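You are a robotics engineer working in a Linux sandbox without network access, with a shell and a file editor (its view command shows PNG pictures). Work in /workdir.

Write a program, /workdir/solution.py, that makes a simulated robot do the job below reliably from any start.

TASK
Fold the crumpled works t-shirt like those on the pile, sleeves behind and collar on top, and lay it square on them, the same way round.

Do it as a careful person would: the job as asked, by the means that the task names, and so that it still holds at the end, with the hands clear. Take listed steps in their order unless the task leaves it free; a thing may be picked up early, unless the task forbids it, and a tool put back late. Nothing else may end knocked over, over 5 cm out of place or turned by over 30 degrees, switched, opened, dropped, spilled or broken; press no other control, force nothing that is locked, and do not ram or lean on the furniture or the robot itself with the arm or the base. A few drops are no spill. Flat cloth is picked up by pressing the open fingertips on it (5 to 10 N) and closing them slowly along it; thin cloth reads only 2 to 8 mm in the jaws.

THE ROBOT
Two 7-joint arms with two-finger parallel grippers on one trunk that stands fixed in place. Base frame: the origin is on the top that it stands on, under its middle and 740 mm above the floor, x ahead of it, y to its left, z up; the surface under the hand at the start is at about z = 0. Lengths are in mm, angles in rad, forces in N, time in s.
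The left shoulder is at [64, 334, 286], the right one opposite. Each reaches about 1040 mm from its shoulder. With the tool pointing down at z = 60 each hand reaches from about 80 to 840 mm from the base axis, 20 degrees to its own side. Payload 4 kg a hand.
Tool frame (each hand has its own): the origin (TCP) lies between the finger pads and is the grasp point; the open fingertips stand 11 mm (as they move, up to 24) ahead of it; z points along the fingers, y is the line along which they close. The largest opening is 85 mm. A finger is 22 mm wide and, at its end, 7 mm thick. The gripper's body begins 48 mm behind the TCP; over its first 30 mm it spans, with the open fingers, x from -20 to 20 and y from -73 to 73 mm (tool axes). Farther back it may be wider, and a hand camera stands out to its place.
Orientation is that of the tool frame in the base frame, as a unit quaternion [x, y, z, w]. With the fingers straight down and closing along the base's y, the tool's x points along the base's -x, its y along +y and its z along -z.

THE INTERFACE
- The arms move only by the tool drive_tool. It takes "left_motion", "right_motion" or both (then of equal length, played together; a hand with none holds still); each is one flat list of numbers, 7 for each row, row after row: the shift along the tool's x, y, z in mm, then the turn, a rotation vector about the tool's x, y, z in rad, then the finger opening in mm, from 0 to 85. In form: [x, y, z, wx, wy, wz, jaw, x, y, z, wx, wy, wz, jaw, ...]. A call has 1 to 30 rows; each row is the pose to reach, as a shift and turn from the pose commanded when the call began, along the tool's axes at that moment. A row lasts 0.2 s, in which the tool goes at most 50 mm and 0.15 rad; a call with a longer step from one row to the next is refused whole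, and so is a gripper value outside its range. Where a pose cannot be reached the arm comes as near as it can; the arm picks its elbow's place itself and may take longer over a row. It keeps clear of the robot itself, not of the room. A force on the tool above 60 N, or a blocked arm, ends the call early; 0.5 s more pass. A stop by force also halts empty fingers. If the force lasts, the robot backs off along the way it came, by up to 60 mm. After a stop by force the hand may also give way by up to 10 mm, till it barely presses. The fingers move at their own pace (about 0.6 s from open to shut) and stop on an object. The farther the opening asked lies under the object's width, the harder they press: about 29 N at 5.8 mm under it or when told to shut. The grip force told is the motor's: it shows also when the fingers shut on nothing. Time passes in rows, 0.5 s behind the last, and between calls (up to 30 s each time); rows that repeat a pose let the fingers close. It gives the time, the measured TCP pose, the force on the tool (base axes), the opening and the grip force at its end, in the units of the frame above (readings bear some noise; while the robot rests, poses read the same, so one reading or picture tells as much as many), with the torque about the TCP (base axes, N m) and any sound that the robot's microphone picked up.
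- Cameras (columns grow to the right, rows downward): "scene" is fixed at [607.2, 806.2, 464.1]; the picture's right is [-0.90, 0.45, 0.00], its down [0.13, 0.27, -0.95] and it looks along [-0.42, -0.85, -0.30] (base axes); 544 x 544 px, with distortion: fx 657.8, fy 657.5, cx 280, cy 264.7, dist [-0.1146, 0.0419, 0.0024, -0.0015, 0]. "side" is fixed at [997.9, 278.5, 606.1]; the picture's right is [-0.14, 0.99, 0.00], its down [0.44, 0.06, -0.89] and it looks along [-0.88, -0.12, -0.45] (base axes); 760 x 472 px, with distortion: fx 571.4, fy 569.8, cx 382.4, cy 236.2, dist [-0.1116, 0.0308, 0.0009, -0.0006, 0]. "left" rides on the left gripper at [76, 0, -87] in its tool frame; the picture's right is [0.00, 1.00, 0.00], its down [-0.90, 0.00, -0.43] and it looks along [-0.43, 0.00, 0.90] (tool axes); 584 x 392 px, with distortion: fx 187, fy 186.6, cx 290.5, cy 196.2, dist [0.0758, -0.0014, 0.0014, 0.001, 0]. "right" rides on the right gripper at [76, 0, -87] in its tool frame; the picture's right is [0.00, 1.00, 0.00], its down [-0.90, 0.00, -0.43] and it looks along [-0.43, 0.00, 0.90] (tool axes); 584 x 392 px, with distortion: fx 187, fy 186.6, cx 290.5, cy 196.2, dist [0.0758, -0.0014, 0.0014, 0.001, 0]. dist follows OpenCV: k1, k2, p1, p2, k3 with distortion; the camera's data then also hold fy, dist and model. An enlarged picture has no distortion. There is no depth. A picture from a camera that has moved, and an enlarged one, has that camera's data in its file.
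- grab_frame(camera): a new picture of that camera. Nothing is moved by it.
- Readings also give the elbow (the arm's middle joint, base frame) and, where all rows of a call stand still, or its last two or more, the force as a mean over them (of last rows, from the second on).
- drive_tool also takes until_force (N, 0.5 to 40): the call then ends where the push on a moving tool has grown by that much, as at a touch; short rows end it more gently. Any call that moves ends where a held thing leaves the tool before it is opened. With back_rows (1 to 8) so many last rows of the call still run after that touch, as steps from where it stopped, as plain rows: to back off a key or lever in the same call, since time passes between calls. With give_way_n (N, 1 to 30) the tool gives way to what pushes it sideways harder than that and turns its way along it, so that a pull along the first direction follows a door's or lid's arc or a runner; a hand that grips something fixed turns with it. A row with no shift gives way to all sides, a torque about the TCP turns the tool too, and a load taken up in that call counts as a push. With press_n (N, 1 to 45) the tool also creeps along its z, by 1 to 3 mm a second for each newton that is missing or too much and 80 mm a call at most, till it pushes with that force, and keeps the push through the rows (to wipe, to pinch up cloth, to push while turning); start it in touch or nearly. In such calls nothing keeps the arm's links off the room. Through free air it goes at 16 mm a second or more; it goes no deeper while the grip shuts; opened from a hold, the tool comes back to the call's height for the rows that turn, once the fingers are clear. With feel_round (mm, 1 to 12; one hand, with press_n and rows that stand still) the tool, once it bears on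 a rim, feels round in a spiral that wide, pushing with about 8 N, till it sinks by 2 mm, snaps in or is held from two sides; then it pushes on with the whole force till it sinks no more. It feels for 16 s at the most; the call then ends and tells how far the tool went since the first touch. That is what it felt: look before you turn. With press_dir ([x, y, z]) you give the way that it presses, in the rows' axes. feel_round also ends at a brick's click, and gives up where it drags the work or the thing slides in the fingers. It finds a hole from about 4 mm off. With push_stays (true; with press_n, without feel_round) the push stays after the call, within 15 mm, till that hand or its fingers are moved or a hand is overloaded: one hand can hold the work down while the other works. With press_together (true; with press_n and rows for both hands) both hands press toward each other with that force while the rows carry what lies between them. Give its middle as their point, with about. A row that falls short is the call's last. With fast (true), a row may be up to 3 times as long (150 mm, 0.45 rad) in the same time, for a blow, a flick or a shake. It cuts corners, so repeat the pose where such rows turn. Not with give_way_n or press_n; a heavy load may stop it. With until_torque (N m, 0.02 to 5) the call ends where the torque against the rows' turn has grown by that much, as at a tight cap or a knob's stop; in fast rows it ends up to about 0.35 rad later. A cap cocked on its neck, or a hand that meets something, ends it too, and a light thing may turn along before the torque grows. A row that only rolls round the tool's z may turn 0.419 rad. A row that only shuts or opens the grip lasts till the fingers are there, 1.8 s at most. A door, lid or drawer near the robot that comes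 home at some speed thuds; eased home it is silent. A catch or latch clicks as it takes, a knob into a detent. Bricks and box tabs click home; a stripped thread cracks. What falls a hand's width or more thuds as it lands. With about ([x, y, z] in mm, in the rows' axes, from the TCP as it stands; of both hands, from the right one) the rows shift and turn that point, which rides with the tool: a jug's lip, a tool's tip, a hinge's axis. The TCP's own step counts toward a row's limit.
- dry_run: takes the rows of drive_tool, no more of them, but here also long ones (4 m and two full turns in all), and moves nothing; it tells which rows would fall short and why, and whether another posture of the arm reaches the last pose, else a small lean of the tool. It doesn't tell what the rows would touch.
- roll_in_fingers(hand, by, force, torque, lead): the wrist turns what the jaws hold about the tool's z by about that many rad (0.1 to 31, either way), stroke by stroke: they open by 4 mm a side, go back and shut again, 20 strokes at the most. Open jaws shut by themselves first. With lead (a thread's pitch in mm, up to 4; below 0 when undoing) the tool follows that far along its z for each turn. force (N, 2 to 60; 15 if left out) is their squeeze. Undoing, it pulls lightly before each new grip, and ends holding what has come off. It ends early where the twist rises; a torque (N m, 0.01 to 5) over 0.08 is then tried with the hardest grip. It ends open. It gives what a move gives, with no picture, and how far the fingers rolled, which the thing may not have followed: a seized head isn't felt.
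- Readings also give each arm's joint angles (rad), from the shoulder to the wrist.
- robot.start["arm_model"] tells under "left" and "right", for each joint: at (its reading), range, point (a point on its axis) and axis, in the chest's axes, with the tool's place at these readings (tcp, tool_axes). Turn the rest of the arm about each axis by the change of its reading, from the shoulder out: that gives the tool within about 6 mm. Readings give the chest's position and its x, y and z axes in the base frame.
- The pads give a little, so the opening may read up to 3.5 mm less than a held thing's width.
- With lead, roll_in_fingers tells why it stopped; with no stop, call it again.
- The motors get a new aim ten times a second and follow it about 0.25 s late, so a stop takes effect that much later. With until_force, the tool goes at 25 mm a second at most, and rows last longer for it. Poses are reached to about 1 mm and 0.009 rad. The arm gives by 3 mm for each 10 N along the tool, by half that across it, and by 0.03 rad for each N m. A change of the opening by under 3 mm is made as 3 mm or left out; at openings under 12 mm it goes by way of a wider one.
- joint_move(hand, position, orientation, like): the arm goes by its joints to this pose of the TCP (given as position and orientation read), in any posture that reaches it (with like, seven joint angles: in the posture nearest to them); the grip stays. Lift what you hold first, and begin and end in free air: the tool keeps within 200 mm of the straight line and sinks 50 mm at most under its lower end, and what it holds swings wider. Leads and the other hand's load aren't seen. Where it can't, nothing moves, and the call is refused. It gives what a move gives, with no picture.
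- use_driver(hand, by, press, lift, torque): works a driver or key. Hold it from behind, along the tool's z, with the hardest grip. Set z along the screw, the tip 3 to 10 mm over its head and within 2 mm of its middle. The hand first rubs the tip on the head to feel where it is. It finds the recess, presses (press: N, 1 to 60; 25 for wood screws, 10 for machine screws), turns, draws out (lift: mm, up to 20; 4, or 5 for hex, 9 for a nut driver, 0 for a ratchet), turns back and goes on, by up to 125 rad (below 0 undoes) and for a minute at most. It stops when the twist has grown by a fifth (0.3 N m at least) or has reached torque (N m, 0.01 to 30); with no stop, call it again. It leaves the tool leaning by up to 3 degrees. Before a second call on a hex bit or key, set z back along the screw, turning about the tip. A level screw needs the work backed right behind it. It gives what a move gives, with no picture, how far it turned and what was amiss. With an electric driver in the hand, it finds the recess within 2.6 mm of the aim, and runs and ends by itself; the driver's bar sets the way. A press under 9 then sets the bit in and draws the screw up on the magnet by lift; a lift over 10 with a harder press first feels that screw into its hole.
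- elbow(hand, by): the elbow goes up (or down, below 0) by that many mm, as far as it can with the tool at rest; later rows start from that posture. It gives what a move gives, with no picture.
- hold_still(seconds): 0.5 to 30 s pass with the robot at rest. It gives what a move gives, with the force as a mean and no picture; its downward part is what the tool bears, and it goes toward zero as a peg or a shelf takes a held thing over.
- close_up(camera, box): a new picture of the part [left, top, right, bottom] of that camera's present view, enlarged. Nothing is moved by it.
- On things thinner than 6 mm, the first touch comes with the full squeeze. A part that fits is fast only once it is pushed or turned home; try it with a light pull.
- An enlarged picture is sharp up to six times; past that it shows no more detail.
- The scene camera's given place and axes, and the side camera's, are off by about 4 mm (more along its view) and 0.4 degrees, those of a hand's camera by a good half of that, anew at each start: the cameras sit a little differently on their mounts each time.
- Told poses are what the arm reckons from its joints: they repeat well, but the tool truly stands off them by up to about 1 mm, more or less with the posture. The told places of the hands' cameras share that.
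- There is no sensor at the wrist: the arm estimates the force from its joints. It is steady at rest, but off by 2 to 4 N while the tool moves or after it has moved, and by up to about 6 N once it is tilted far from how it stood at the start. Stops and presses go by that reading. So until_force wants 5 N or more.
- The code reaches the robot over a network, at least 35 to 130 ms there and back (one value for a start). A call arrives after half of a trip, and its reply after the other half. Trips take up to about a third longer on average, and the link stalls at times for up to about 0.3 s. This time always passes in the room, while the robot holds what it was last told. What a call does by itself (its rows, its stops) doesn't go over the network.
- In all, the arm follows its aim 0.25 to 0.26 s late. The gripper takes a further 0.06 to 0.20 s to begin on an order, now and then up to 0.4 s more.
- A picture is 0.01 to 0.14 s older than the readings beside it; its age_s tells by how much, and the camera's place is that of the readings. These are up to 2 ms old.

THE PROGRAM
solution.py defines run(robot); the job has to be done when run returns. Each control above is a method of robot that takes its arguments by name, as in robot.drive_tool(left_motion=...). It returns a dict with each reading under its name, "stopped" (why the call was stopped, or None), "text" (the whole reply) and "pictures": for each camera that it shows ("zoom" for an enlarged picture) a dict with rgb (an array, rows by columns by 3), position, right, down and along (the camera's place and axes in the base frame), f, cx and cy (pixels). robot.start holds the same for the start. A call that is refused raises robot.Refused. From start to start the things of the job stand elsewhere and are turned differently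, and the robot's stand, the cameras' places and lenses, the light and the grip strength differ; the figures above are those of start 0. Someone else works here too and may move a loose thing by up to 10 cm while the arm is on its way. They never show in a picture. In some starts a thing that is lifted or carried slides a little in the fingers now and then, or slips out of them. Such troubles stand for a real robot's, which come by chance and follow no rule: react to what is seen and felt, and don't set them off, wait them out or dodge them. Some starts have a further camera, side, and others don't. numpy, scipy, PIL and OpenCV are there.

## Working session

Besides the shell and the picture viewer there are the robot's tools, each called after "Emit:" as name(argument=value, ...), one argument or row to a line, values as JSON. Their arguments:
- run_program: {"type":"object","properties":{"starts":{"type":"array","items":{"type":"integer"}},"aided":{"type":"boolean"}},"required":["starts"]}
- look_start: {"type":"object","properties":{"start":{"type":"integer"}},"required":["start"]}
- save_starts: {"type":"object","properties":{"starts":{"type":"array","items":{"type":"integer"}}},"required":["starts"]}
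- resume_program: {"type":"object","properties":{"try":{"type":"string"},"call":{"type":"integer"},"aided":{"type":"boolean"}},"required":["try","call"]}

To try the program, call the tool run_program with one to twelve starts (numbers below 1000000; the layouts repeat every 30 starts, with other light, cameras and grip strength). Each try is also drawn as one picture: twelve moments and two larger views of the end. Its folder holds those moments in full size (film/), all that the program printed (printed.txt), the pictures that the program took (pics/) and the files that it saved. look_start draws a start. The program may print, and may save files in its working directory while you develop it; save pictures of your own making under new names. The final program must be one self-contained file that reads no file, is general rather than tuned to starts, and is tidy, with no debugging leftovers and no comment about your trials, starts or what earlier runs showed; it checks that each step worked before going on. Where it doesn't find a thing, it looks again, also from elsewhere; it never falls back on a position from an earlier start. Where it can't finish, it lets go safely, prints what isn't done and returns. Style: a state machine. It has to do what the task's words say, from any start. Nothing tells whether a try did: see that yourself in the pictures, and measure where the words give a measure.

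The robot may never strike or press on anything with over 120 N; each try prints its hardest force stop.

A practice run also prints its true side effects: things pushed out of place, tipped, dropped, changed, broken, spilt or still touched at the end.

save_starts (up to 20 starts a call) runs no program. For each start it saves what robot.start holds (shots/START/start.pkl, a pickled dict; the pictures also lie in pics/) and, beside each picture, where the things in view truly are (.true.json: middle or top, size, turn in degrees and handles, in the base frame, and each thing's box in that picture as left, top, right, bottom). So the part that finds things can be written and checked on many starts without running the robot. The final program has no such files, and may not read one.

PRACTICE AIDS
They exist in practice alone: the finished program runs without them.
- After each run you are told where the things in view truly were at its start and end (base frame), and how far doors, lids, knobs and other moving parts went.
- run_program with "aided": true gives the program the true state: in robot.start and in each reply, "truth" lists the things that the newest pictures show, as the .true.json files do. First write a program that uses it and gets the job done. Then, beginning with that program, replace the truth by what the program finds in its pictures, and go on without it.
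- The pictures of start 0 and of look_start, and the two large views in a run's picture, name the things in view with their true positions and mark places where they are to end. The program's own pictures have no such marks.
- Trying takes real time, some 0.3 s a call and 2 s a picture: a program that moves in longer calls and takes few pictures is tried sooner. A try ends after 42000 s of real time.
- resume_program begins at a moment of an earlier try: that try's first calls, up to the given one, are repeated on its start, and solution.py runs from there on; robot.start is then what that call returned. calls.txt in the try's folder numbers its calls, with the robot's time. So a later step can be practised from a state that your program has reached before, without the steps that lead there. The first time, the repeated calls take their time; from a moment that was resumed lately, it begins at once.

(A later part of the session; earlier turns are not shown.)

Emit:
run_program(
  starts=[0,1,7,9,14,16,20,23,29],
  aided=true,
)

```text
start 0: the program ran to its end; ended at 55 s after 27 calls; force stops 0; side effects: none; picture: runs/010_start0/film.png
truly, at the start (base frame, mm): works t-shirt middle [305.0, 158.0, 45.0], its own corners (two of the hem, then the upper outer ends) [[293.0, 157.0, 55.0], [337.0, 78.0, 2.0], [296.0, 133.0, 1.0], [427.0, 190.0, 1.0]], the middle of its top edge [343.0, 163.0, 4.0], 13% lying open; folded works t-shirt middle [600.0, 426.0, 29.0], turned 46.0 degrees; folded works t-shirt middle [592.0, 444.0, 9.0], turned 44.0 degrees
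truly, at the end (base frame, mm): works t-shirt middle [305.0, 158.0, 45.0], its own corners (two of the hem, then the upper outer ends) [[293.0, 157.0, 55.0], [337.0, 78.0, 2.0], [296.0, 133.0, 1.0], [427.0, 190.0, 1.0]], the middle of its top edge [343.0, 163.0, 4.0], 13% lying open; folded works t-shirt middle [601.0, 426.0, 29.0], turned 46.0 degrees; folded works t-shirt middle [592.0, 444.0, 9.0], turned 44.0 degrees

start 1: the program ran to its end; ended at 52 s after 27 calls; force stops 0; side effects: none; picture: runs/010_start1/film.png
truly, at the start (base frame, mm): works t-shirt middle [355.0, 189.0, 45.0], its own corners (two of the hem, then the upper outer ends) [[344.0, 194.0, 55.0], [337.0, 104.0, 2.0], [334.0, 172.0, 1.0], [474.0, 147.0, 1.0]], the middle of its top edge [390.0, 171.0, 4.0], 13% lying open; folded works t-shirt middle [671.0, 497.0, 29.0], turned 46.0 degrees; folded works t-shirt middle [663.0, 514.0, 9.0], turned 44.0 degrees
truly, at the end (base frame, mm): works t-shirt middle [355.0, 189.0, 45.0], its own corners (two of the hem, then the upper outer ends) [[344.0, 194.0, 55.0], [337.0, 104.0, 2.0], [334.0, 172.0, 1.0], [474.0, 147.0, 1.0]], the middle of its top edge [390.0, 171.0, 4.0], 13% lying open; folded works t-shirt middle [671.0, 497.0, 29.0], turned 46.0 degrees; folded works t-shirt middle [663.0, 514.0, 9.0], turned 44.0 degrees

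start 7: the program ran to its end; ended at 56 s after 27 calls; force stops 0; side effects: none; picture: runs/010_start7/film.png
truly, at the start (base frame, mm): works t-shirt middle [191.0, 38.0, 45.0], its own corners (two of the hem, then the upper outer ends) [[180.0, 42.0, 55.0], [185.0, -48.0, 1.0], [172.0, 19.0, 1.0], [315.0, 14.0, 1.0]], the middle of its top edge [228.0, 26.0, 4.0], 13% lying open; folded works t-shirt middle [530.0, 356.0, 29.0], turned 46.0 degrees; folded works t-shirt middle [522.0, 373.0, 9.0], turned 44.0 degrees
truly, at the end (base frame, mm): works t-shirt middle [191.0, 38.0, 45.0], its own corners (two of the hem, then the upper outer ends) [[180.0, 42.0, 55.0], [185.0, -48.0, 1.0], [172.0, 19.0, 1.0], [315.0, 14.0, 1.0]], the middle of its top edge [228.0, 26.0, 4.0], 13% lying open; folded works t-shirt middle [530.0, 356.0, 29.0], turned 46.0 degrees; folded works t-shirt middle [522.0, 373.0, 9.0], turned 44.0 degrees

start 9: the program ran to its end; ended at 53 s after 27 calls; force stops 0; side effects: none; picture: runs/010_start9/film.png
truly, at the start (base frame, mm): works t-shirt middle [193.0, -37.0, 45.0], its own corners (two of the hem, then the upper outer ends) [[183.0, -31.0, 55.0], [164.0, -119.0, 1.0], [170.0, -51.0, 1.0], [306.0, -94.0, 1.0]], the middle of its top edge [225.0, -59.0, 4.0], 13% lying open; folded works t-shirt middle [565.0, 320.0, 29.0], turned 46.0 degrees; folded works t-shirt middle [557.0, 337.0, 9.0], turned 44.0 degrees
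truly, at the end (base frame, mm): works t-shirt middle [193.0, -37.0, 45.0], its own corners (two of the hem, then the upper outer ends) [[183.0, -31.0, 55.0], [164.0, -119.0, 1.0], [170.0, -51.0, 1.0], [306.0, -94.0, 1.0]], the middle of its top edge [225.0, -59.0, 4.0], 13% lying open; folded works t-shirt middle [565.0, 320.0, 29.0], turned 46.0 degrees; folded works t-shirt middle [557.0, 337.0, 9.0], turned 44.0 degrees

start 14: the program ran to its end; ended at 57 s after 29 calls; force stops 0; side effects: none; picture: runs/010_start14/film.png
truly, at the start (base frame, mm): works t-shirt middle [194.0, -187.0, 45.0], its own corners (two of the hem, then the upper outer ends) [[201.0, -177.0, 55.0], [113.0, -159.0, 2.0], [181.0, -164.0, 1.0], [139.0, -300.0, 1.0]], the middle of its top edge [173.0, -219.0, 4.0], 13% lying open; folded works t-shirt middle [177.0, -626.0, 29.0], turned -89.0 degrees; folded works t-shirt middle [195.0, -633.0, 9.0], turned -91.0 degrees
truly, at the end (base frame, mm): works t-shirt middle [194.0, -187.0, 45.0], its own corners (two of the hem, then the upper outer ends) [[201.0, -177.0, 55.0], [113.0, -159.0, 2.0], [181.0, -164.0, 1.0], [139.0, -300.0, 1.0]], the middle of its top edge [173.0, -219.0, 4.0], 13% lying open; folded works t-shirt middle [177.0, -626.0, 29.0], turned -89.0 degrees

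start 16: the program ran to its end; ended at 51 s after 24 calls; force stops 1, the hardest at 62 N; side effects: none; picture: runs/010_start16/film.png
truly, at the start (base frame, mm): works t-shirt middle [171.0, -153.0, 45.0], its own corners (two of the hem, then the upper outer ends) [[172.0, -141.0, 55.0], [86.0, -169.0, 1.0], [147.0, -140.0, 1.0], [180.0, -278.0, 1.0]], the middle of its top edge [169.0, -191.0, 4.0], 13% lying open; folded works t-shirt middle [426.0, -459.0, 29.0], turned -44.0 degrees; folded works t-shirt middle [443.0, -451.0, 9.0], turned -46.0 degrees
truly, at the end (base frame, mm): works t-shirt middle [171.0, -153.0, 45.0], its own corners (two of the hem, then the upper outer ends) [[172.0, -141.0, 55.0], [86.0, -169.0, 1.0], [147.0, -140.0, 1.0], [180.0, -278.0, 1.0]], the middle of its top edge [169.0, -191.0, 4.0], 13% lying open; folded works t-shirt middle [426.0, -459.0, 29.0], turned -44.0 degrees; folded works t-shirt middle [443.0, -451.0, 9.0], turned -46.0 degrees

start 20: the program ran to its end; ended at 62 s after 31 calls; force stops 0; side effects: none; picture: runs/010_start20/film.png
truly, at the start (base frame, mm): works t-shirt middle [125.0, 127.0, 45.0], its own corners (two of the hem, then the upper outer ends) [[122.0, 115.0, 55.0], [211.0, 134.0, 1.0], [146.0, 111.0, 1.0], [129.0, 253.0, 1.0]], the middle of its top edge [131.0, 165.0, 4.0], 13% lying open
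truly, at the end (base frame, mm): works t-shirt middle [125.0, 127.0, 45.0], its own corners (two of the hem, then the upper outer ends) [[122.0, 115.0, 55.0], [211.0, 134.0, 1.0], [146.0, 111.0, 1.0], [129.0, 253.0, 1.0]], the middle of its top edge [131.0, 165.0, 4.0], 13% lying open; folded works t-shirt middle [-214.0, 388.0, 29.0], turned 136.0 degrees; folded works t-shirt middle [-231.0, 380.0, 9.0], turned 134.0 degrees

start 23: the program ran to its end; ended at 53 s after 27 calls; force stops 0; side effects: none; picture: runs/010_start23/film.png
truly, at the start (base frame, mm): works t-shirt middle [207.0, -58.0, 45.0], its own corners (two of the hem, then the upper outer ends) [[196.0, -55.0, 55.0], [209.0, -144.0, 2.0], [190.0, -78.0, 1.0], [333.0, -70.0, 1.0]], the middle of its top edge [245.0, -66.0, 4.0], 13% lying open; folded works t-shirt middle [459.0, 285.0, 29.0], turned 46.0 degrees
truly, at the end (base frame, mm): works t-shirt middle [207.0, -58.0, 45.0], its own corners (two of the hem, then the upper outer ends) [[196.0, -55.0, 55.0], [209.0, -144.0, 2.0], [190.0, -78.0, 1.0], [333.0, -70.0, 1.0]], the middle of its top edge [245.0, -66.0, 4.0], 13% lying open; folded works t-shirt middle [459.0, 285.0, 29.0], turned 46.0 degrees; folded works t-shirt middle [451.0, 302.0, 9.0], turned 44.0 degrees

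start 29: the program ran to its end; ended at 52 s after 27 calls; force stops 0; side effects: none; picture: runs/010_start29/film.png
truly, at the start (base frame, mm): works t-shirt middle [144.0, 125.0, 45.0], its own corners (two of the hem, then the upper outer ends) [[133.0, 121.0, 55.0], [192.0, 53.0, 1.0], [141.0, 99.0, 1.0], [257.0, 182.0, 1.0]], the middle of its top edge [181.0, 138.0, 4.0], 13% lying open; folded works t-shirt middle [123.0, 626.0, 29.0], turned 91.0 degrees
truly, at the end (base frame, mm): works t-shirt middle [144.0, 125.0, 45.0], its own corners (two of the hem, then the upper outer ends) [[133.0, 121.0, 55.0], [192.0, 53.0, 1.0], [141.0, 99.0, 1.0], [257.0, 182.0, 1.0]], the middle of its top edge [181.0, 138.0, 4.0], 13% lying open
```

```bash
cd /workdir; for d in runs/010_*; do echo "--- $d"; grep -v '^   #\|text:\|best_spot' $d/log.txt | sed 's/span=.*//' | cut -c1-170 | head -20; done
```

```text
--- runs/010_start0
== survey t=0.0 
  refit(View, True) -> Pile([598.69 433.68],45.5,270x353,38)
      STOP stopped in row 5 (left hand): the force on the tool changed by as much as was asked; the commanded pose now lies on the row's line, as far along as the tool go
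  refit(View, False) -> Pile([597.09 432.95],46.0,273x354,37)
== pick_up t=46.1 
  outmost(<3432>, [0.95 0.3  0.  ]) -> ([431.01 229.66   0.  ], [-0.89 -0.45  0.  ])
  outmost(<11246>, [0.95 0.3  0.  ]) -> ([429.8  231.13   0.  ], [-0.88 -0.48  0.  ])
would pinch {'right': array([412.25, 221.54,   0.  ,   0.5 ,   0.  ,   0.  ,   0.  ])}
CAPPED
bench -241.0 893.0 home Pile([597.09 432.95],46.0,273x354,37) station Pile([535.87 369.59],46.0,273x354,37)
--- runs/010_start1
== survey t=0.0 
  refit(View, True) -> Pile([678.58 497.59],46.0,270x352,38)
      STOP stopped in row 4 (left hand): the force on the tool changed by as much as was asked; the commanded pose now lies on the row's line, as far along as the tool go
  refit(View, False) -> Pile([678.44 497.73],46.2,271x352,39)
== pick_up t=43.5 
  outmost(<3055>, [0.95 0.3  0.  ]) -> ([492.14 184.23   0.  ], [-0.99 -0.16  0.  ])
  outmost(<12896>, [0.95 0.3  0.  ]) -> ([492.62 181.24   0.  ], [-1.   -0.09  0.  ])
would pinch {'right': array([472.71, 179.37,   0.  ,   0.09,   0.  ,   0.  ,   0.  ])}
CAPPED
bench -229.0 893.0 home Pile([678.44 497.73],46.2,271x352,39) station Pile([545.93 359.61],46.2,271x352,39)
--- runs/010_start14
== survey t=0.0 
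  refit(View, True) -> Pile([ 175.94 -630.51],271.2,271x352,38)
      STOP stopped in row 4 (right hand): the force on the tool changed by as much as was asked; the commanded pose now lies on the row's line, as far along as the tool g
  refit(View, False) -> Pile([ 176.43 -630.  ],271.2,271x351,39)
== pick_up t=46.6 
  outmost(<2543>, [-0.46 -0.89  0.  ]) -> ([ 164.73 -325.18    0.  ], [0.27 0.96 0.  ])
Set back: the hands did not get there (None)
== give_up t=56.5 
== return_pile t=56.5 
== finish t=56.5 
Not done: the shirt is not folded and on the pile
bench -241.0 545.0 home Pile([ 176.43 -630.  ],271.2,271x351,39) station Pile([ 173.8  -500.79],271.2,271x351,39)
--- runs/010_start16
== survey t=0.0 
  refit(View, True) -> Pile([ 429.71 -459.5 ],315.8,268x347,38)
      STOP stopped in row 4 (right hand): the force on the tool changed by as much as was asked; the commanded pose now lies on the row's line, as far along as the tool g
  refit(View, False) -> Pile([ 430.21 -460.41],315.8,266x348,39)
== pick_up t=46.0 
      STOP stopped in row 2 (left hand): the force on the tool passed its limit at 62 N (the readings are from after the stop); the commanded pose is now the measured one
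      STOP stopped in row 6 (left hand): the arm was blocked (hand on something outside); the commanded pose is now the measured one
      STOP stopped in row 6 (left hand): the arm was blocked (hand on something outside); the commanded pose is now the measured one
Set back: the hands did not get there (stopped in row 6 (left hand): the arm was blocked (hand on something outside); the commanded pose is now the measured one)
== give_up t=50.5 
== return_pile t=50.5 
== finish t=50.5 
Not done: the shirt is not folded and on the pile
bench -241.0 557.0 home Pile([ 430.21 -460.41],315.8,266x348,39) station Pile([ 368.8  -400.74],315.8,266x348,39)
--- runs/010_start20
== survey t=0.0 
  refit(View, True) -> Pile([-213.18  389.18],136.3,270x349,38)
      STOP stopped in row 5 (left hand): the force on the tool changed by as much as was asked; the commanded pose now lies on the row's line, as far along as the tool go
  refit(View, False) -> Pile([-212.25  388.71],136.3,270x351,36)
== pick_up t=54.6 
  outmost(<3147>, [-0.3   0.95  0.  ]) -> ([ 72.99 264.51   0.  ], [ 0.29 -0.96  0.  ])
  outmost(<3147>, [-0.89  0.45  0.  ]) -> ([-29.23 162.55   0.  ], [ 0.89 -0.46  0.  ])
  outmost(<9919>, [-0.89  0.45  0.  ]) -> ([ 26.26 165.03   0.  ], [ 0.99 -0.16  0.  ])
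would pinch {'right': array([ 45.99, 161.76,   0.  ,   2.98,   0.  ,   0.  ,   0.  ])}
CAPPED
bench -697.0 893.0 home Pile([-212.25  388.71],136.3,270x351,36) station Pile([-212.25  388.71],136.3,270x351,36)
--- runs/010_start23
== survey t=0.0 
  refit(View, True) -> Pile([463.19 284.81],45.6,272x351,38)
      STOP stopped in row 4 (left hand): the force on the tool changed by as much as was asked; the commanded pose now lies on the row's line, as far along as the tool go
  refit(View, False) -> Pile([463.18 285.52],45.9,270x350,39)
== pick_up t=44.3 
  outmost(<2958>, [0.96 0.3  0.  ]) -> ([345.84 -28.68   0.  ], [-0.93 -0.37  0.  ])
  outmost(<13275>, [0.96 0.3  0.  ]) -> ([349.16 -28.43   0.  ], [-0.96 -0.29  0.  ])
would pinch {'right': array([330.05, -34.32,   0.  ,   0.3 ,   0.  ,   0.  ,   0.  ])}
CAPPED
bench -241.0 893.0 home Pile([463.18 285.52],45.9,270x350,39) station Pile([541.4  366.12],45.9,270x350,39)
--- runs/010_start29
== survey t=0.0 
  refit(View, True) -> Pile([125.79 626.52],91.0,270x350,38)
      STOP stopped in row 5 (left hand): the force on the tool changed by as much as was asked; the commanded pose now lies on the row's line, as far along as the tool go
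  refit(View, False) -> Pile([126.07 627.82],90.8,270x351,36)
== pick_up t=45.9 
  outmost(<3111>, [0.47 0.88 0.  ]) -> ([255.07 223.97   0.  ], [-0.61 -0.79  0.  ])
  outmost(<11943>, [0.47 0.88 0.  ]) -> ([247.29 223.05   0.  ], [-0.62 -0.79  0.  ])
would pinch {'right': array([234.92, 207.33,   0.  ,   0.9 ,   0.  ,   0.  ,   0.  ])}
CAPPED
bench -241.0 521.0 home Pile([126.07 627.82],90.8,270x351,36) station Pile([128.1  481.38],90.8,270x351,36)
--- runs/010_start7
== survey t=0.0 
  refit(View, True) -> Pile([529.38 356.03],46.3,272x354,38)
      STOP stopped in row 4 (left hand): the force on the tool changed by as much as was asked; the commanded pose now lies on the row's line, as far along as the tool go
  refit(View, False) -> Pile([530.64 356.62],45.6,273x354,39)
== pick_up t=47.6 
  outmost(<3048>, [0.96 0.29 0.  ]) -> ([330.19  52.47   0.  ], [-0.96 -0.27  0.  ])
  outmost(<13076>, [0.96 0.29 0.  ]) -> ([333.48  53.68   0.  ], [-0.98 -0.21  0.  ])
would pinch {'right': array([313.93,  49.43,   0.  ,   0.21,   0.  ,   0.  ,   0.  ])}
CAPPED
bench -235.0 533.0 home Pile([530.64 356.62],45.6,273x354,39) station Pile([530.64 356.62],45.6,273x354,39)
--- runs/010_start9
== survey t=0.0 
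  refit(View, True) -> Pile([567.49 320.89],45.9,270x350,38)
      STOP stopped in row 4 (left hand): the force on the tool changed by as much as was asked; the commanded pose now lies on the row's line, as far along as the tool go
  refit(View, False) -> Pile([567.34 321.46],45.5,270x351,38)
== pick_up t=45.1 
  outmost(<3190>, [0.96 0.29 0.  ]) -> ([327.25 -50.51   0.  ], [-0.99 -0.11  0.  ])
  outmost(<12427>, [0.96 0.29 0.  ]) -> ([334.51 -55.81   0.  ], [-1.  0.  0.])
would pinch {'right': array([314.51, -55.72,   0.  ,  -0.  ,   0.  ,   0.  ,   0.  ])}
CAPPED
bench -235.0 893.0 home Pile([567.34 321.46],45.5,270x351,38) station Pile([567.34 321.46],45.5,270x351,38)
```

```bash
cd /workdir; ls; wc -l prog/*.py
```

```text
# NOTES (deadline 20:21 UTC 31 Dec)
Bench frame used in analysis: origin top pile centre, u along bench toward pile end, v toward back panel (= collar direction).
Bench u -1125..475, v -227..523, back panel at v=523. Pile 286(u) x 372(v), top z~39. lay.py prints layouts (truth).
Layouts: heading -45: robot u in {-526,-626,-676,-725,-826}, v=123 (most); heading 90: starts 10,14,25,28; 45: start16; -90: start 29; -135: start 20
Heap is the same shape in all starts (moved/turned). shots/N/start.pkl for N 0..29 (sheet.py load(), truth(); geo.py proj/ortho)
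Sim is VERY slow: ~40-80 s real per sim s while cloth moves (2 s per sim s when it sleeps). run_program blocks. grab_frame reply has no readings.
drive_tool keeps posture (elbow may drift to the mast and rows fall short) -> use joint_move(like=) for posture.
Fold idea: get shoulders -> drape in half (face up, lower half under) -> pinch both ends of side fold line x=143 -> lift -> drape on pile (far flap under).
__pycache__
build.sh
ex
geo.py
lay.py
mf.sh
mk.sh
mont.py
ms.py
mt.py
pics
pk.py
prog
runs
sheet.py
shots
sim
solution.py
src
start0
tj.py
v
   296 prog/a_motion.py
   179 prog/b_vision.py
   505 prog/c_job.py
    79 prog/d_debug.py
  1059 prog/dev.py
   980 prog/final.py
  3098 total
```

```bash
cd /workdir; cat prog/a_motion.py
```

```text
"""Folds the crumpled t-shirt and lays it on the pile of folded ones.

The shirt is hung from its lowest tip, hand after hand, until the hands have its diagonal; the tip that
then hangs lowest is the other sleeve. Held by both sleeves it is laid out. Lifting it by a fold line and
laying it down again tucks the rest behind: first the lower half, then, on the pile, both sides.
"""
import cv2
import numpy as np
from scipy import ndimage
from scipy.spatial.transform import Rotation

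PI = np.pi
UP = np.array([0.0, 0.0, 1.0])
LEVEL = np.zeros(3)
HANDS = ("left", "right")
SIDE = {"left": 1, "right": -1}


class Mishap(Exception):
    """A step did not give what it should."""


def vec(*values):
    return np.array(values, float)


def length(v):
    return np.linalg.norm(v, axis=-1)


def unit(v):
    return v / (length(v)[..., None] + 1e-9)


def heading(angle):
    return vec(np.cos(angle), np.sin(angle), 0.0)


def bearing(v):
    return float(np.arctan2(v[1], v[0]))


def wrap(angle):
    return (angle + PI) % (2 * PI) - PI


def at_height(p, z):
    return vec(p[0], p[1], z)


def turn(rotation_vector):
    return Rotation.from_rotvec(rotation_vector).as_matrix()


def turn_between(first, second):
    return Rotation.from_matrix(first.T @ second).as_rotvec()


def other(hand):
    return HANDS[hand == "left"]


def pose(tip, yaw, tilt=LEVEL):
    """A hand's pose: its shut fingertips, the way its camera stands out, and the way its fingers tilt."""
    return np.r_[tip, yaw, tilt]


def gap(a, b, c, d):
    """Distances between the line pieces a-b and c-d."""
    e, f, g = b - a, d - c, a - c
    ee, ef, ff, eg, fg = ((p * q).sum(-1) for p, q in ((e, e), (e, f), (f, f), (e, g), (f, g)))
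    s = np.clip((ef * fg - ff * eg) / (ee * ff - ef * ef + 1e-3), 0, 1)
    t = np.clip((ef * s + fg) / (ff + 1e-6), 0, 1)
    s = np.clip((ef * t - eg) / (ee + 1e-6), 0, 1)
    return length(g + s[..., None] * e - t[..., None] * f)


class Site:
    """Level axes on the bench: u to the right of a shirt as one looks at it, v toward its collar."""

    def __init__(self, origin, angle):
        self.origin, self.angle = at_height(origin, 0), angle
        self.u, self.v = heading(angle), heading(angle + PI / 2)

    def at(self, u, v, z=0.0):
        return self.origin + np.multiply.outer(u, self.u) + np.multiply.outer(v, self.v) + np.multiply.outer(z, UP)

    def of(self, p):
        return (p - self.origin) @ self.u, (p - self.origin) @ self.v

    def shifted(self, u, v, angle=0.0):
        return Site(self.at(u, v), self.angle + angle)


class Arm:
    """The geometry of one arm with its elbow up."""

    UPPER, FORE, HAND, FINGER = 421.0, 314.0, 334.0, 24.0
    LEANS = np.arange(-0.9, 2.2, 0.01)
    RADII = vec(48, 48, 44, 44, 26, 24, 16)

    def __init__(self, model, chest):
        points = np.array(model["point"]) + chest
        self.shoulder = at_height(points[0], points[1][2])

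    def outward(self, p):
        return bearing(p[:3] - self.shoulder)

    def easier_yaw(self, p, yaw):
        """Of the two yaws that give the same closing line, the one that turns the wrist less."""
        return yaw if abs(wrap(yaw - self.outward(p))) < PI / 2 else yaw + PI

    def stance(self, wish):
        """Tilts the hand as little more as the arm needs. Gives the tool's axes, elbow, wrist and strain."""
        tip, yaw = wish[:3], wish[3]
        tilts = wish[4:] + np.outer(self.LEANS, heading(self.outward(tip)))
        angle = length(tilts)[:, None]
        fingers = unit(tilts) * np.sin(angle) - UP * np.cos(angle)
        wrist = tip - self.HAND * fingers
        reach = wrist - self.shoulder
        span, out = length(reach), reach * (1, 1, 0)
        bend = np.arccos(np.clip((span ** 2 - self.UPPER ** 2 - self.FORE ** 2) / (2 * self.UPPER * self.FORE), -1, 1))
        rise = np.arctan2(length(out), reach[:, 2]) - np.arctan2(self.FORE * np.sin(bend), self.UPPER + self.FORE * np.cos(bend))
        elbow = self.shoulder + self.UPPER * (unit(out) * np.sin(rise)[:, None] + np.outer(np.cos(rise), UP))
        flex = np.arccos(np.clip((unit(wrist - elbow) * fingers).sum(1), -1, 1))
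        strain = np.maximum.reduce([(span - np.interp(tip[2], [60, 280], [724, 705])) / 300, bend - 2.42, flex - 1.85,
                                    (130 - out @ heading(self.outward(tip))) / 300, 0 * span])
        i = np.argmin(100 * strain + np.abs(self.LEANS))
        axes = turn(np.cross(tilts[i], UP)) @ np.column_stack([heading(yaw), heading(yaw - PI / 2), -UP])
        return axes, elbow[i], wrist[i], strain[i]

    def links(self, tip, axes, elbow):
        """The ends of the rods, RADII thick, that enclose the arm."""
        x, y, z = axes.T
        wrist, palm = tip - self.HAND * z, tip - 85 * z
        ends = [(at_height(self.shoulder, 0), self.shoulder), (self.shoulder, elbow), (elbow, wrist), (wrist, palm - 45 * z),
                (palm - 45 * y, palm + 45 * y), (palm - 40 * z, palm + 76 * x - 35 * z), (palm, tip - 12 * z)]
        return np.array(ends).transpose(1, 0, 2)

    def joints(self, wish):
        """Rough joint angles for a pose."""
        axes, elbow, wrist, _ = self.stance(wish)
        out = self.outward(wrist)
        upper, fore, hand = (np.arctan2(d @ heading(out), d[2]) % (2 * PI) for d in (elbow - self.shoulder, wrist - elbow, axes[:, 2]))
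        return [float(wrap(q)) for q in (-out, upper, 0, fore - upper, 0, hand - fore, out - wish[3])]


class Body:
    """The robot's moves in the base frame."""

    MAST = np.array([[[0, 0, 0], [-90, 0, 105], [-10, 0, 110]], [[0, 0, 60], [75, 0, 105], [-185, 0, 740]]], float)
    MAST_RADII = vec(48, 26, 20)

    def __init__(self, robot):
        self.robot, self.reading = robot, robot.start
        chest = vec(*robot.start["chest position"])
        self.arms = {hand: Arm(robot.start["arm_model"][hand], chest) for hand in HANDS}
        self.jaw = {hand: 85.0 for hand in HANDS}
        self.holding = []

    def tool(self, hand):
        return vec(*self.reading[hand + "_position"]), Rotation.from_quat(self.reading[hand + "_orientation"]).as_matrix()

    def tip(self, hand):
        point, axes = self.tool(hand)
        return point + Arm.FINGER * axes[:, 2]

    def pose(self, hand):
        tip, axes = self.tip(hand), self.tool(hand)[1]
        tilt = unit(at_height(axes[:, 2], 0)) * np.arccos(np.clip(-axes[2, 2], -1, 1))
        return pose(tip, bearing(turn(np.cross(UP, tilt)) @ axes[:, 0]), tilt)

    def offset(self, hand, shift):
        return self.pose(hand) + pose(shift, 0)

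    def has_cloth(self, hand):
        return self.jaw[hand] == 0 and self.reading[hand + "_width"] > 1.0

    def rods(self):
        """Starts, ends and radii of the rods that enclose the robot as it stands."""
        links = [self.arms[h].links(self.tip(h), self.tool(h)[1], vec(*self.reading[h + "_elbow"])) for h in HANDS]
        return (*np.concatenate([*links, self.MAST], axis=1), np.r_[Arm.RADII, Arm.RADII, self.MAST_RADII])

    def drive(self, rows, **options):
        """Plays rows of (fingertip, axes, opening) for each hand, from where the hands stand."""
        motions = {}
        for hand, path in rows.items():
            origin, start = self.tool(hand)
            motions[hand + "_motion"] = [float(x) for tip, axes, jaw in path for x in (
                *(start.T @ (tip - Arm.FINGER * axes[:, 2] - origin)), *turn_between(start, axes), jaw)]
            self.jaw[hand] = path[-1][2]
        self.reading = self.robot.drive_tool(**motions, **options)

    def rows(self, ways, step):
        """Cuts the hands' ways into rows. Gives them with the number of the leg that each belongs to."""
        def unwound(hand, wish):
            out = self.arms[hand].outward(wish)
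            return pose(at_height(wish, max(wish[2], 0)), out + wrap(wish[3] - out), wish[4:])

        stops = {hand: [unwound(hand, wish) for wish in (self.pose(hand), *way)] for hand, way in ways.items()}
        last = {hand: (self.tip(hand), self.tool(hand)[1]) for hand in ways}
        rows, legs = {hand: [] for hand in ways}, []
        for leg in range(max(map(len, ways.values()))):
            fine, cost = {}, np.full(16, 1e-4)
            for hand, way in ways.items():
                wishes = np.linspace(stops[hand][min(leg, len(way))], stops[hand][min(leg + 1, len(way))], 17)[1:]
                fine[hand] = [last[hand]] + [(wish[:3], self.arms[hand].stance(wish)[0]) for wish in wishes]
                last[hand] = fine[hand][-1]
                tips, axes = map(np.array, zip(*fine[hand]))
                turns = Rotation.from_matrix(axes[:-1].transpose(0, 2, 1) @ axes[1:]).magnitude()
                shifts = length(np.diff(tips - Arm.FINGER * axes[:, :, 2], axis=0))
                cost = np.maximum.reduce([cost, shifts / step, turns / 0.14])
            total = np.r_[0, np.cumsum(cost)]
            for k in np.interp(np.linspace(0, total[-1], int(np.ceil(total[-1])) + 1)[1:], total, np.arange(17)):
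                i = min(int(k), 15)
                legs.append(leg)
                for hand, path in fine.items():
                    (tip, axes), (next_tip, next_axes) = path[i:i + 2]
                    rows[hand].append((tip + (next_tip - tip) * (k - i), axes @ turn(turn_between(axes, next_axes) * (k - i)), self.jaw[hand]))
        return rows, legs

    def move(self, ways, step=47.0, jaw=None, rest=0):
        """Takes the hands together through their lists of poses, and checks that what they hold comes along."""
        self.jaw.update({hand: float(jaw) for hand in ways if jaw is not None and hand not in self.holding})
        setbacks = 0
        while True:
            rows, legs = self.rows(ways, step)
            self.drive({hand: (path + path[-1:] * rest)[:30] for hand, path in rows.items()})
            self.check_holds()
            misses = np.max([[length(tip - self.tip(hand)) for tip, _, _ in path[:30]] for hand, path in rows.items()], axis=0)
            stuck = self.reading["stopped"] or misses[-1] > 14
            if not stuck and len(legs) <= 30:
                return
            setbacks += bool(stuck)
            if setbacks > 2:
                raise Mishap(f"the hands did not get there ({self.reading['stopped']})")
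            if stuck:
                self.raise_elbows(ways)
            leg = legs[min(np.argmin(misses) + 1, len(legs) - 1)] if stuck else legs[30]
            ways = {hand: way[min(leg, len(way) - 1):] for hand, way in ways.items()}

    def feel(self, ways, force):
        """Moves slowly until something resists; tells whether anything did."""
        self.drive({hand: path[:30] for hand, path in self.rows(ways, 20.0)[0].items()}, until_force=force)
        self.check_holds()
        return bool(self.reading["stopped"])

    def swing(self, hand, wish):
        """Goes by the joints, which leaves the elbow up."""
        arm = self.arms[hand]
        axes = arm.stance(wish)[0]
        try:
            self.reading = self.robot.joint_move(
                hand=hand, position=(wish[:3] - Arm.FINGER * axes[:, 2]).tolist(), like=arm.joints(wish),
                orientation=Rotation.from_matrix(axes).as_quat().tolist())
        except self.robot.Refused:
            self.move({hand: [wish]})

    def raise_elbows(self, hands=HANDS):
        for hand in hands:
            sunk = self.arms[hand].stance(self.pose(hand))[1][2] - self.reading[hand + "_elbow"][2]
            if sunk > 35:
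                try:
                    self.reading = self.robot.elbow(hand=hand, by=float(sunk))
                except self.robot.Refused:
                    continue

    def set_jaws(self, hands, openings, **options):
        self.drive({hand: [(self.tip(hand), self.tool(hand)[1], float(jaw)) for jaw in openings] for hand in hands}, **options)

    def pinch(self, spots, jaw):
        """Comes down on lying cloth, presses and shuts. If a hand gets none, all of these let go again."""
        self.move({hand: [spot + pose(110 * UP, 0), spot + pose(10 * UP, 0)] for hand, spot in spots.items()}, jaw=jaw)
        self.set_jaws(spots, [jaw] * 6, press_n=7)
        self.set_jaws(spots, [0.7 * jaw, 0.4 * jaw, 0], press_n=7)
        if self.reading["stopped"]:
            self.set_jaws(spots, [0, 0], press_n=7)
        if all(map(self.has_cloth, spots)):
            self.holding += spots
            return True
        self.set_jaws(spots, [jaw])
        self.move({hand: [self.offset(hand, 120 * UP)] for hand in spots})
        return False

    def let_go(self, hands, jaw=50):
        self.holding = [hand for hand in self.holding if hand not in hands]
        self.set_jaws(hands, [jaw])

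    def check_holds(self):
        kept = [hand for hand in self.holding if self.has_cloth(hand)]
        if kept != self.holding:
            self.holding = kept
            raise Mishap("the cloth slipped out of the fingers")

    def view(self, camera):
        return View(self.robot.grab_frame(camera=camera)["pictures"][camera], self, camera)
```

```bash
cd /workdir; cat prog/b_vision.py
```

```text
class View:
    """A picture, read at points of the room."""

    def __init__(self, picture, body, camera):
        self.picture, self.place = picture, vec(*picture["position"])
        self.rgb = cv2.GaussianBlur(picture["rgb"].astype("f4"), (0, 0), 0.6)
        self.hidden = np.zeros(self.rgb.shape[:2], "u1")
        for i, (start, end, radius) in enumerate(zip(*body.rods())):
            if camera not in HANDS or i // len(Arm.RADII) != HANDS.index(camera) or i % len(Arm.RADII) < 2:
                self.hide(np.linspace(start, end, int(length(end - start) / 20) + 2), radius + 8)
        if camera in HANDS:
            rows, columns = np.indices(self.hidden.shape)
            x, y = np.abs(columns - picture["cx"]) / picture["f"], (rows - picture["cy"]) / picture["f"]
            self.hidden[(y > 0.14) & ((x > 0.3) | (y > 0.62) | (body.jaw[camera] < 80))] = 1

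    def project(self, points):
        picture = self.picture
        x, y, depth = ((points - self.place) @ vec(*picture[axis]) for axis in ("right", "down", "along"))
        depth = np.maximum(depth, 1e-3)
        x, y = x / depth, y / depth
        r2 = np.minimum(x * x + y * y, 9)
        k1, k2, p1, p2, k3 = picture.get("dist", (0,) * 5)
        radial = 1 + r2 * (k1 + r2 * (k2 + r2 * k3))
        column = picture["f"] * (x * radial + 2 * p1 * x * y + p2 * (r2 + 2 * x * x)) + picture["cx"]
        row = picture.get("fy", picture["f"]) * (y * radial + p1 * (r2 + 2 * y * y) + 2 * p2 * x * y) + picture["cy"]
        return np.where(r2 < 6, column, -9).astype("f4"), np.where(r2 < 6, row, -9).astype("f4"), depth

    def inside(self, points):
        """How far points lie inside the field of view."""
        column, row, depth = self.project(points)
        rows, columns = self.hidden.shape
        return np.minimum.reduce([column, columns - column, row, rows - row]) * depth / self.picture["f"]

    def hide(self, centres, radius):
        for column, row, depth in zip(*self.project(centres)):
            if column != -9 and depth > radius:
                cv2.circle(self.hidden, (int(column), int(row)), int(self.picture["f"] * radius / depth), 1, -1)

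    def read(self, points):
        """The colours at a grid of points, and which of them are in sight."""
        column, row, _ = self.project(points)
        hidden = cv2.remap(self.hidden, column, row, cv2.INTER_NEAREST, borderValue=1)
        return cv2.remap(self.rgb, column, row, cv2.INTER_LINEAR, borderMode=cv2.BORDER_REPLICATE), hidden == 0


def is_blue(rgb):
    red, green, blue = np.moveaxis(rgb, -1, 0)
    return ((blue - red) / (blue + red + 12) > 0.17) & (blue > 1.08 * green)


class Map:
    """What some views show on a level grid over a site."""

    def __init__(self, views, site, u_range, v_range, pitch=2.0, height=6.0):
        self.site, self.pitch = site, pitch
        self.u, self.v = np.meshgrid(*(np.arange(low, high + 1.0, pitch) for low, high in (u_range, v_range)))
        self.points = site.at(self.u, self.v, height(site.at(self.u, self.v)) if callable(height) else height)
        colours, seen = map(np.array, zip(*(view.read(self.points) for view in views)))
        count = np.maximum(seen.sum(0), 1)
        self.seen = seen.any(0)
        self.rgb = (colours * seen[..., None]).sum(0) / count[..., None]
        self.blue = ndimage.binary_opening((is_blue(colours) & seen).sum(0) > 0.6 * count)
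        self.cloth = ndimage.binary_fill_holes(ndimage.binary_closing(self.blue, iterations=2) | self.blue)
        self.bare = self.seen & ~self.cloth

    def largest(self, mask, least_area=0.0):
        labels, count = ndimage.label(mask)
        areas = np.bincount(labels.ravel())[1:] * self.pitch ** 2
        if count == 0 or areas.max() < least_area:
            return None
        return labels == 1 + np.argmax(areas)

    def outmost(self, mask, way):
        """The middle of the mask's end in that direction, and the way from there into the cloth."""
        points = self.points[mask]
        reach = points @ way
        end = points[reach > reach.max() - 5].mean(0)
        return at_height(end, 0), unit(at_height(points[length(points - end) < 55].mean(0) - end - way, 0))


class Pile:
    """The folded shirts: a rectangle with sloping shoulders and a collar."""

    def __init__(self, site, width=277.0, long=358.0, top=38.0):
        self.site, self.width, self.long, self.top = site, width, long, top

    def outside(self, points):
        """How far points lie outside the pile's rectangle; below 0 inside it."""
        u, v = self.site.of(points)
        u, v = np.abs(u) - self.width / 2, np.abs(v) - self.long / 2
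        return np.hypot(np.maximum(u, 0), np.maximum(v, 0)) + np.minimum(np.maximum(u, v), 0)

    def off_sight(self, eye, points):
        """How far the lines of sight through these points pass from the pile."""
        rays = (points - eye) / np.maximum(eye[2] - points[..., 2:], 1)
        return np.minimum(*(self.outside(eye + rays * (eye[2] - z)) for z in (0, self.top)))

    def surface(self, points):
        """The height of cloth that is draped over the pile."""
        return 6 + self.top * np.clip(1 - self.outside(points) / 50, 0, 1)

    def outline(self):
        u, v = self.width / 2, self.long / 2
        half = [(u, -v), (u, v - 35), (0.52 * u, v), (0.3 * u, v - 14)]
        return self.site.at(*np.array(half + [(-a, b) for a, b in half[::-1]]).T)

    def rim(self, offset):
        """Evenly spaced points all round the outline, that far outside it."""
        corners = self.outline()
        return np.vstack([np.linspace(a, b, int(length(b - a) / 10) + 2)[1:-1] + offset * np.cross(unit(b - a), UP)
                          for a, b in zip(corners, np.roll(corners, -1, axis=0))])

    @staticmethod
    def search(views):
        """The place in these views that looks most like the pile, or None."""
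        chart = Map(views, Site(LEVEL, 0.0), (-700, 1100), (-1000, 1000), 8.0, 30.0)
        evidence = chart.cloth.astype("f4") - chart.bare
        u, v = np.meshgrid(*[np.arange(-256, 257, 8.0)] * 2)
        best = (0.72, None)
        for angle in np.arange(0, PI, PI / 24):
            outside = Pile(Site(LEVEL, angle)).outside(np.dstack([u, v, 0 * u]))
            inner, ring = (outside < -8) & (outside > -50), (outside > 14) & (outside < 45)
            scores = cv2.filter2D(evidence, -1, (inner / inner.sum() - ring / ring.sum()).astype("f4") / 2, borderType=cv2.BORDER_CONSTANT)
            if scores.max() > best[0]:
                best = (scores.max(), Pile(Site(chart.points.reshape(-1, 3)[scores.argmax()], angle)))
        return best[1]

    def refit(self, view, either_way=False):
        """Fits the outline to a view from above; gives the fitted pile, or None if it does not show."""
        chart = Map([view], self.site, (-300, 300), (-330, 330), 2.0, self.top - 6)
        evidence = cv2.GaussianBlur(chart.cloth.astype("f4") - chart.bare, (0, 0), 1.5)

        def shaped(values):
            return Pile(self.site.shifted(values[0], values[1], values[2] / 200), *values[3:], self.top)

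        def score(values):
            u, v = self.site.of(np.stack([shaped(values).rim(offset) for offset in (-4, 4)]))
            inner, outer = ndimage.map_coordinates(evidence, [(v + 330) / 2, (u + 300) / 2], order=1).mean(1)
            return (inner - outer) / 2

        blob = chart.largest(ndimage.binary_opening(chart.cloth & (self.outside(chart.points) < 60), iterations=8), 50000)
        if blob is None:
            return None
        (u, v), _, degrees = cv2.minAreaRect(np.c_[chart.u[blob], chart.v[blob]].astype("f4"))
        fits = []
        for half_turns in range(1 + either_way):
            values = vec(u, v, 200 * (wrap(4 * np.radians(degrees)) / 4 + half_turns * PI), self.width, self.long)
            for size in (6, 6, 3, 3, 1.5, 1.5, 0.7):
                for change in size * np.eye(5):
                    values = max((values, values + change, values - change), key=score)
            fits.append(values)
        values = max(fits, key=score)
        return shaped(values) if score(values) > 0.45 else None


class Bench:
    """The bench's front edge and its back panel, which run along the pile's u axis."""

    PANEL_HEIGHT = 470.0

    def __init__(self, views, pile):
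        self.site = pile.site
        chart = Map(views, self.site, (-600, 300), (-700, 900), 6.0, 0.0)
        warmth = np.log((chart.rgb[..., 0] + 4) / (chart.rgb[..., 2] + 4))
        bare = chart.seen & ~ndimage.binary_dilation(chart.cloth, iterations=3)
        beside = bare & (np.abs(chart.v) < pile.long / 2) & (np.abs(chart.u) < pile.width)
        strange = (bare & (warmth < np.median(warmth[beside]) - 0.15)).sum(1) > 0.6 * bare.sum(1) - (bare.sum(1) == 0)
        v = chart.v[:, 0]
        self.front = max(v[strange & (v < -pile.long / 2)], default=v[0]) + 3
        self.back = min(v[strange & (v > pile.long / 2)], default=v[-1]) - 3

    def inside(self, points):
        v = self.site.of(points)[1]
        return np.minimum(v - self.front, self.back - 30 - v)

    def off_panel(self, points):
        return np.maximum(self.back - 30 - self.site.of(points)[1], points[..., 2] - self.PANEL_HEIGHT)
```

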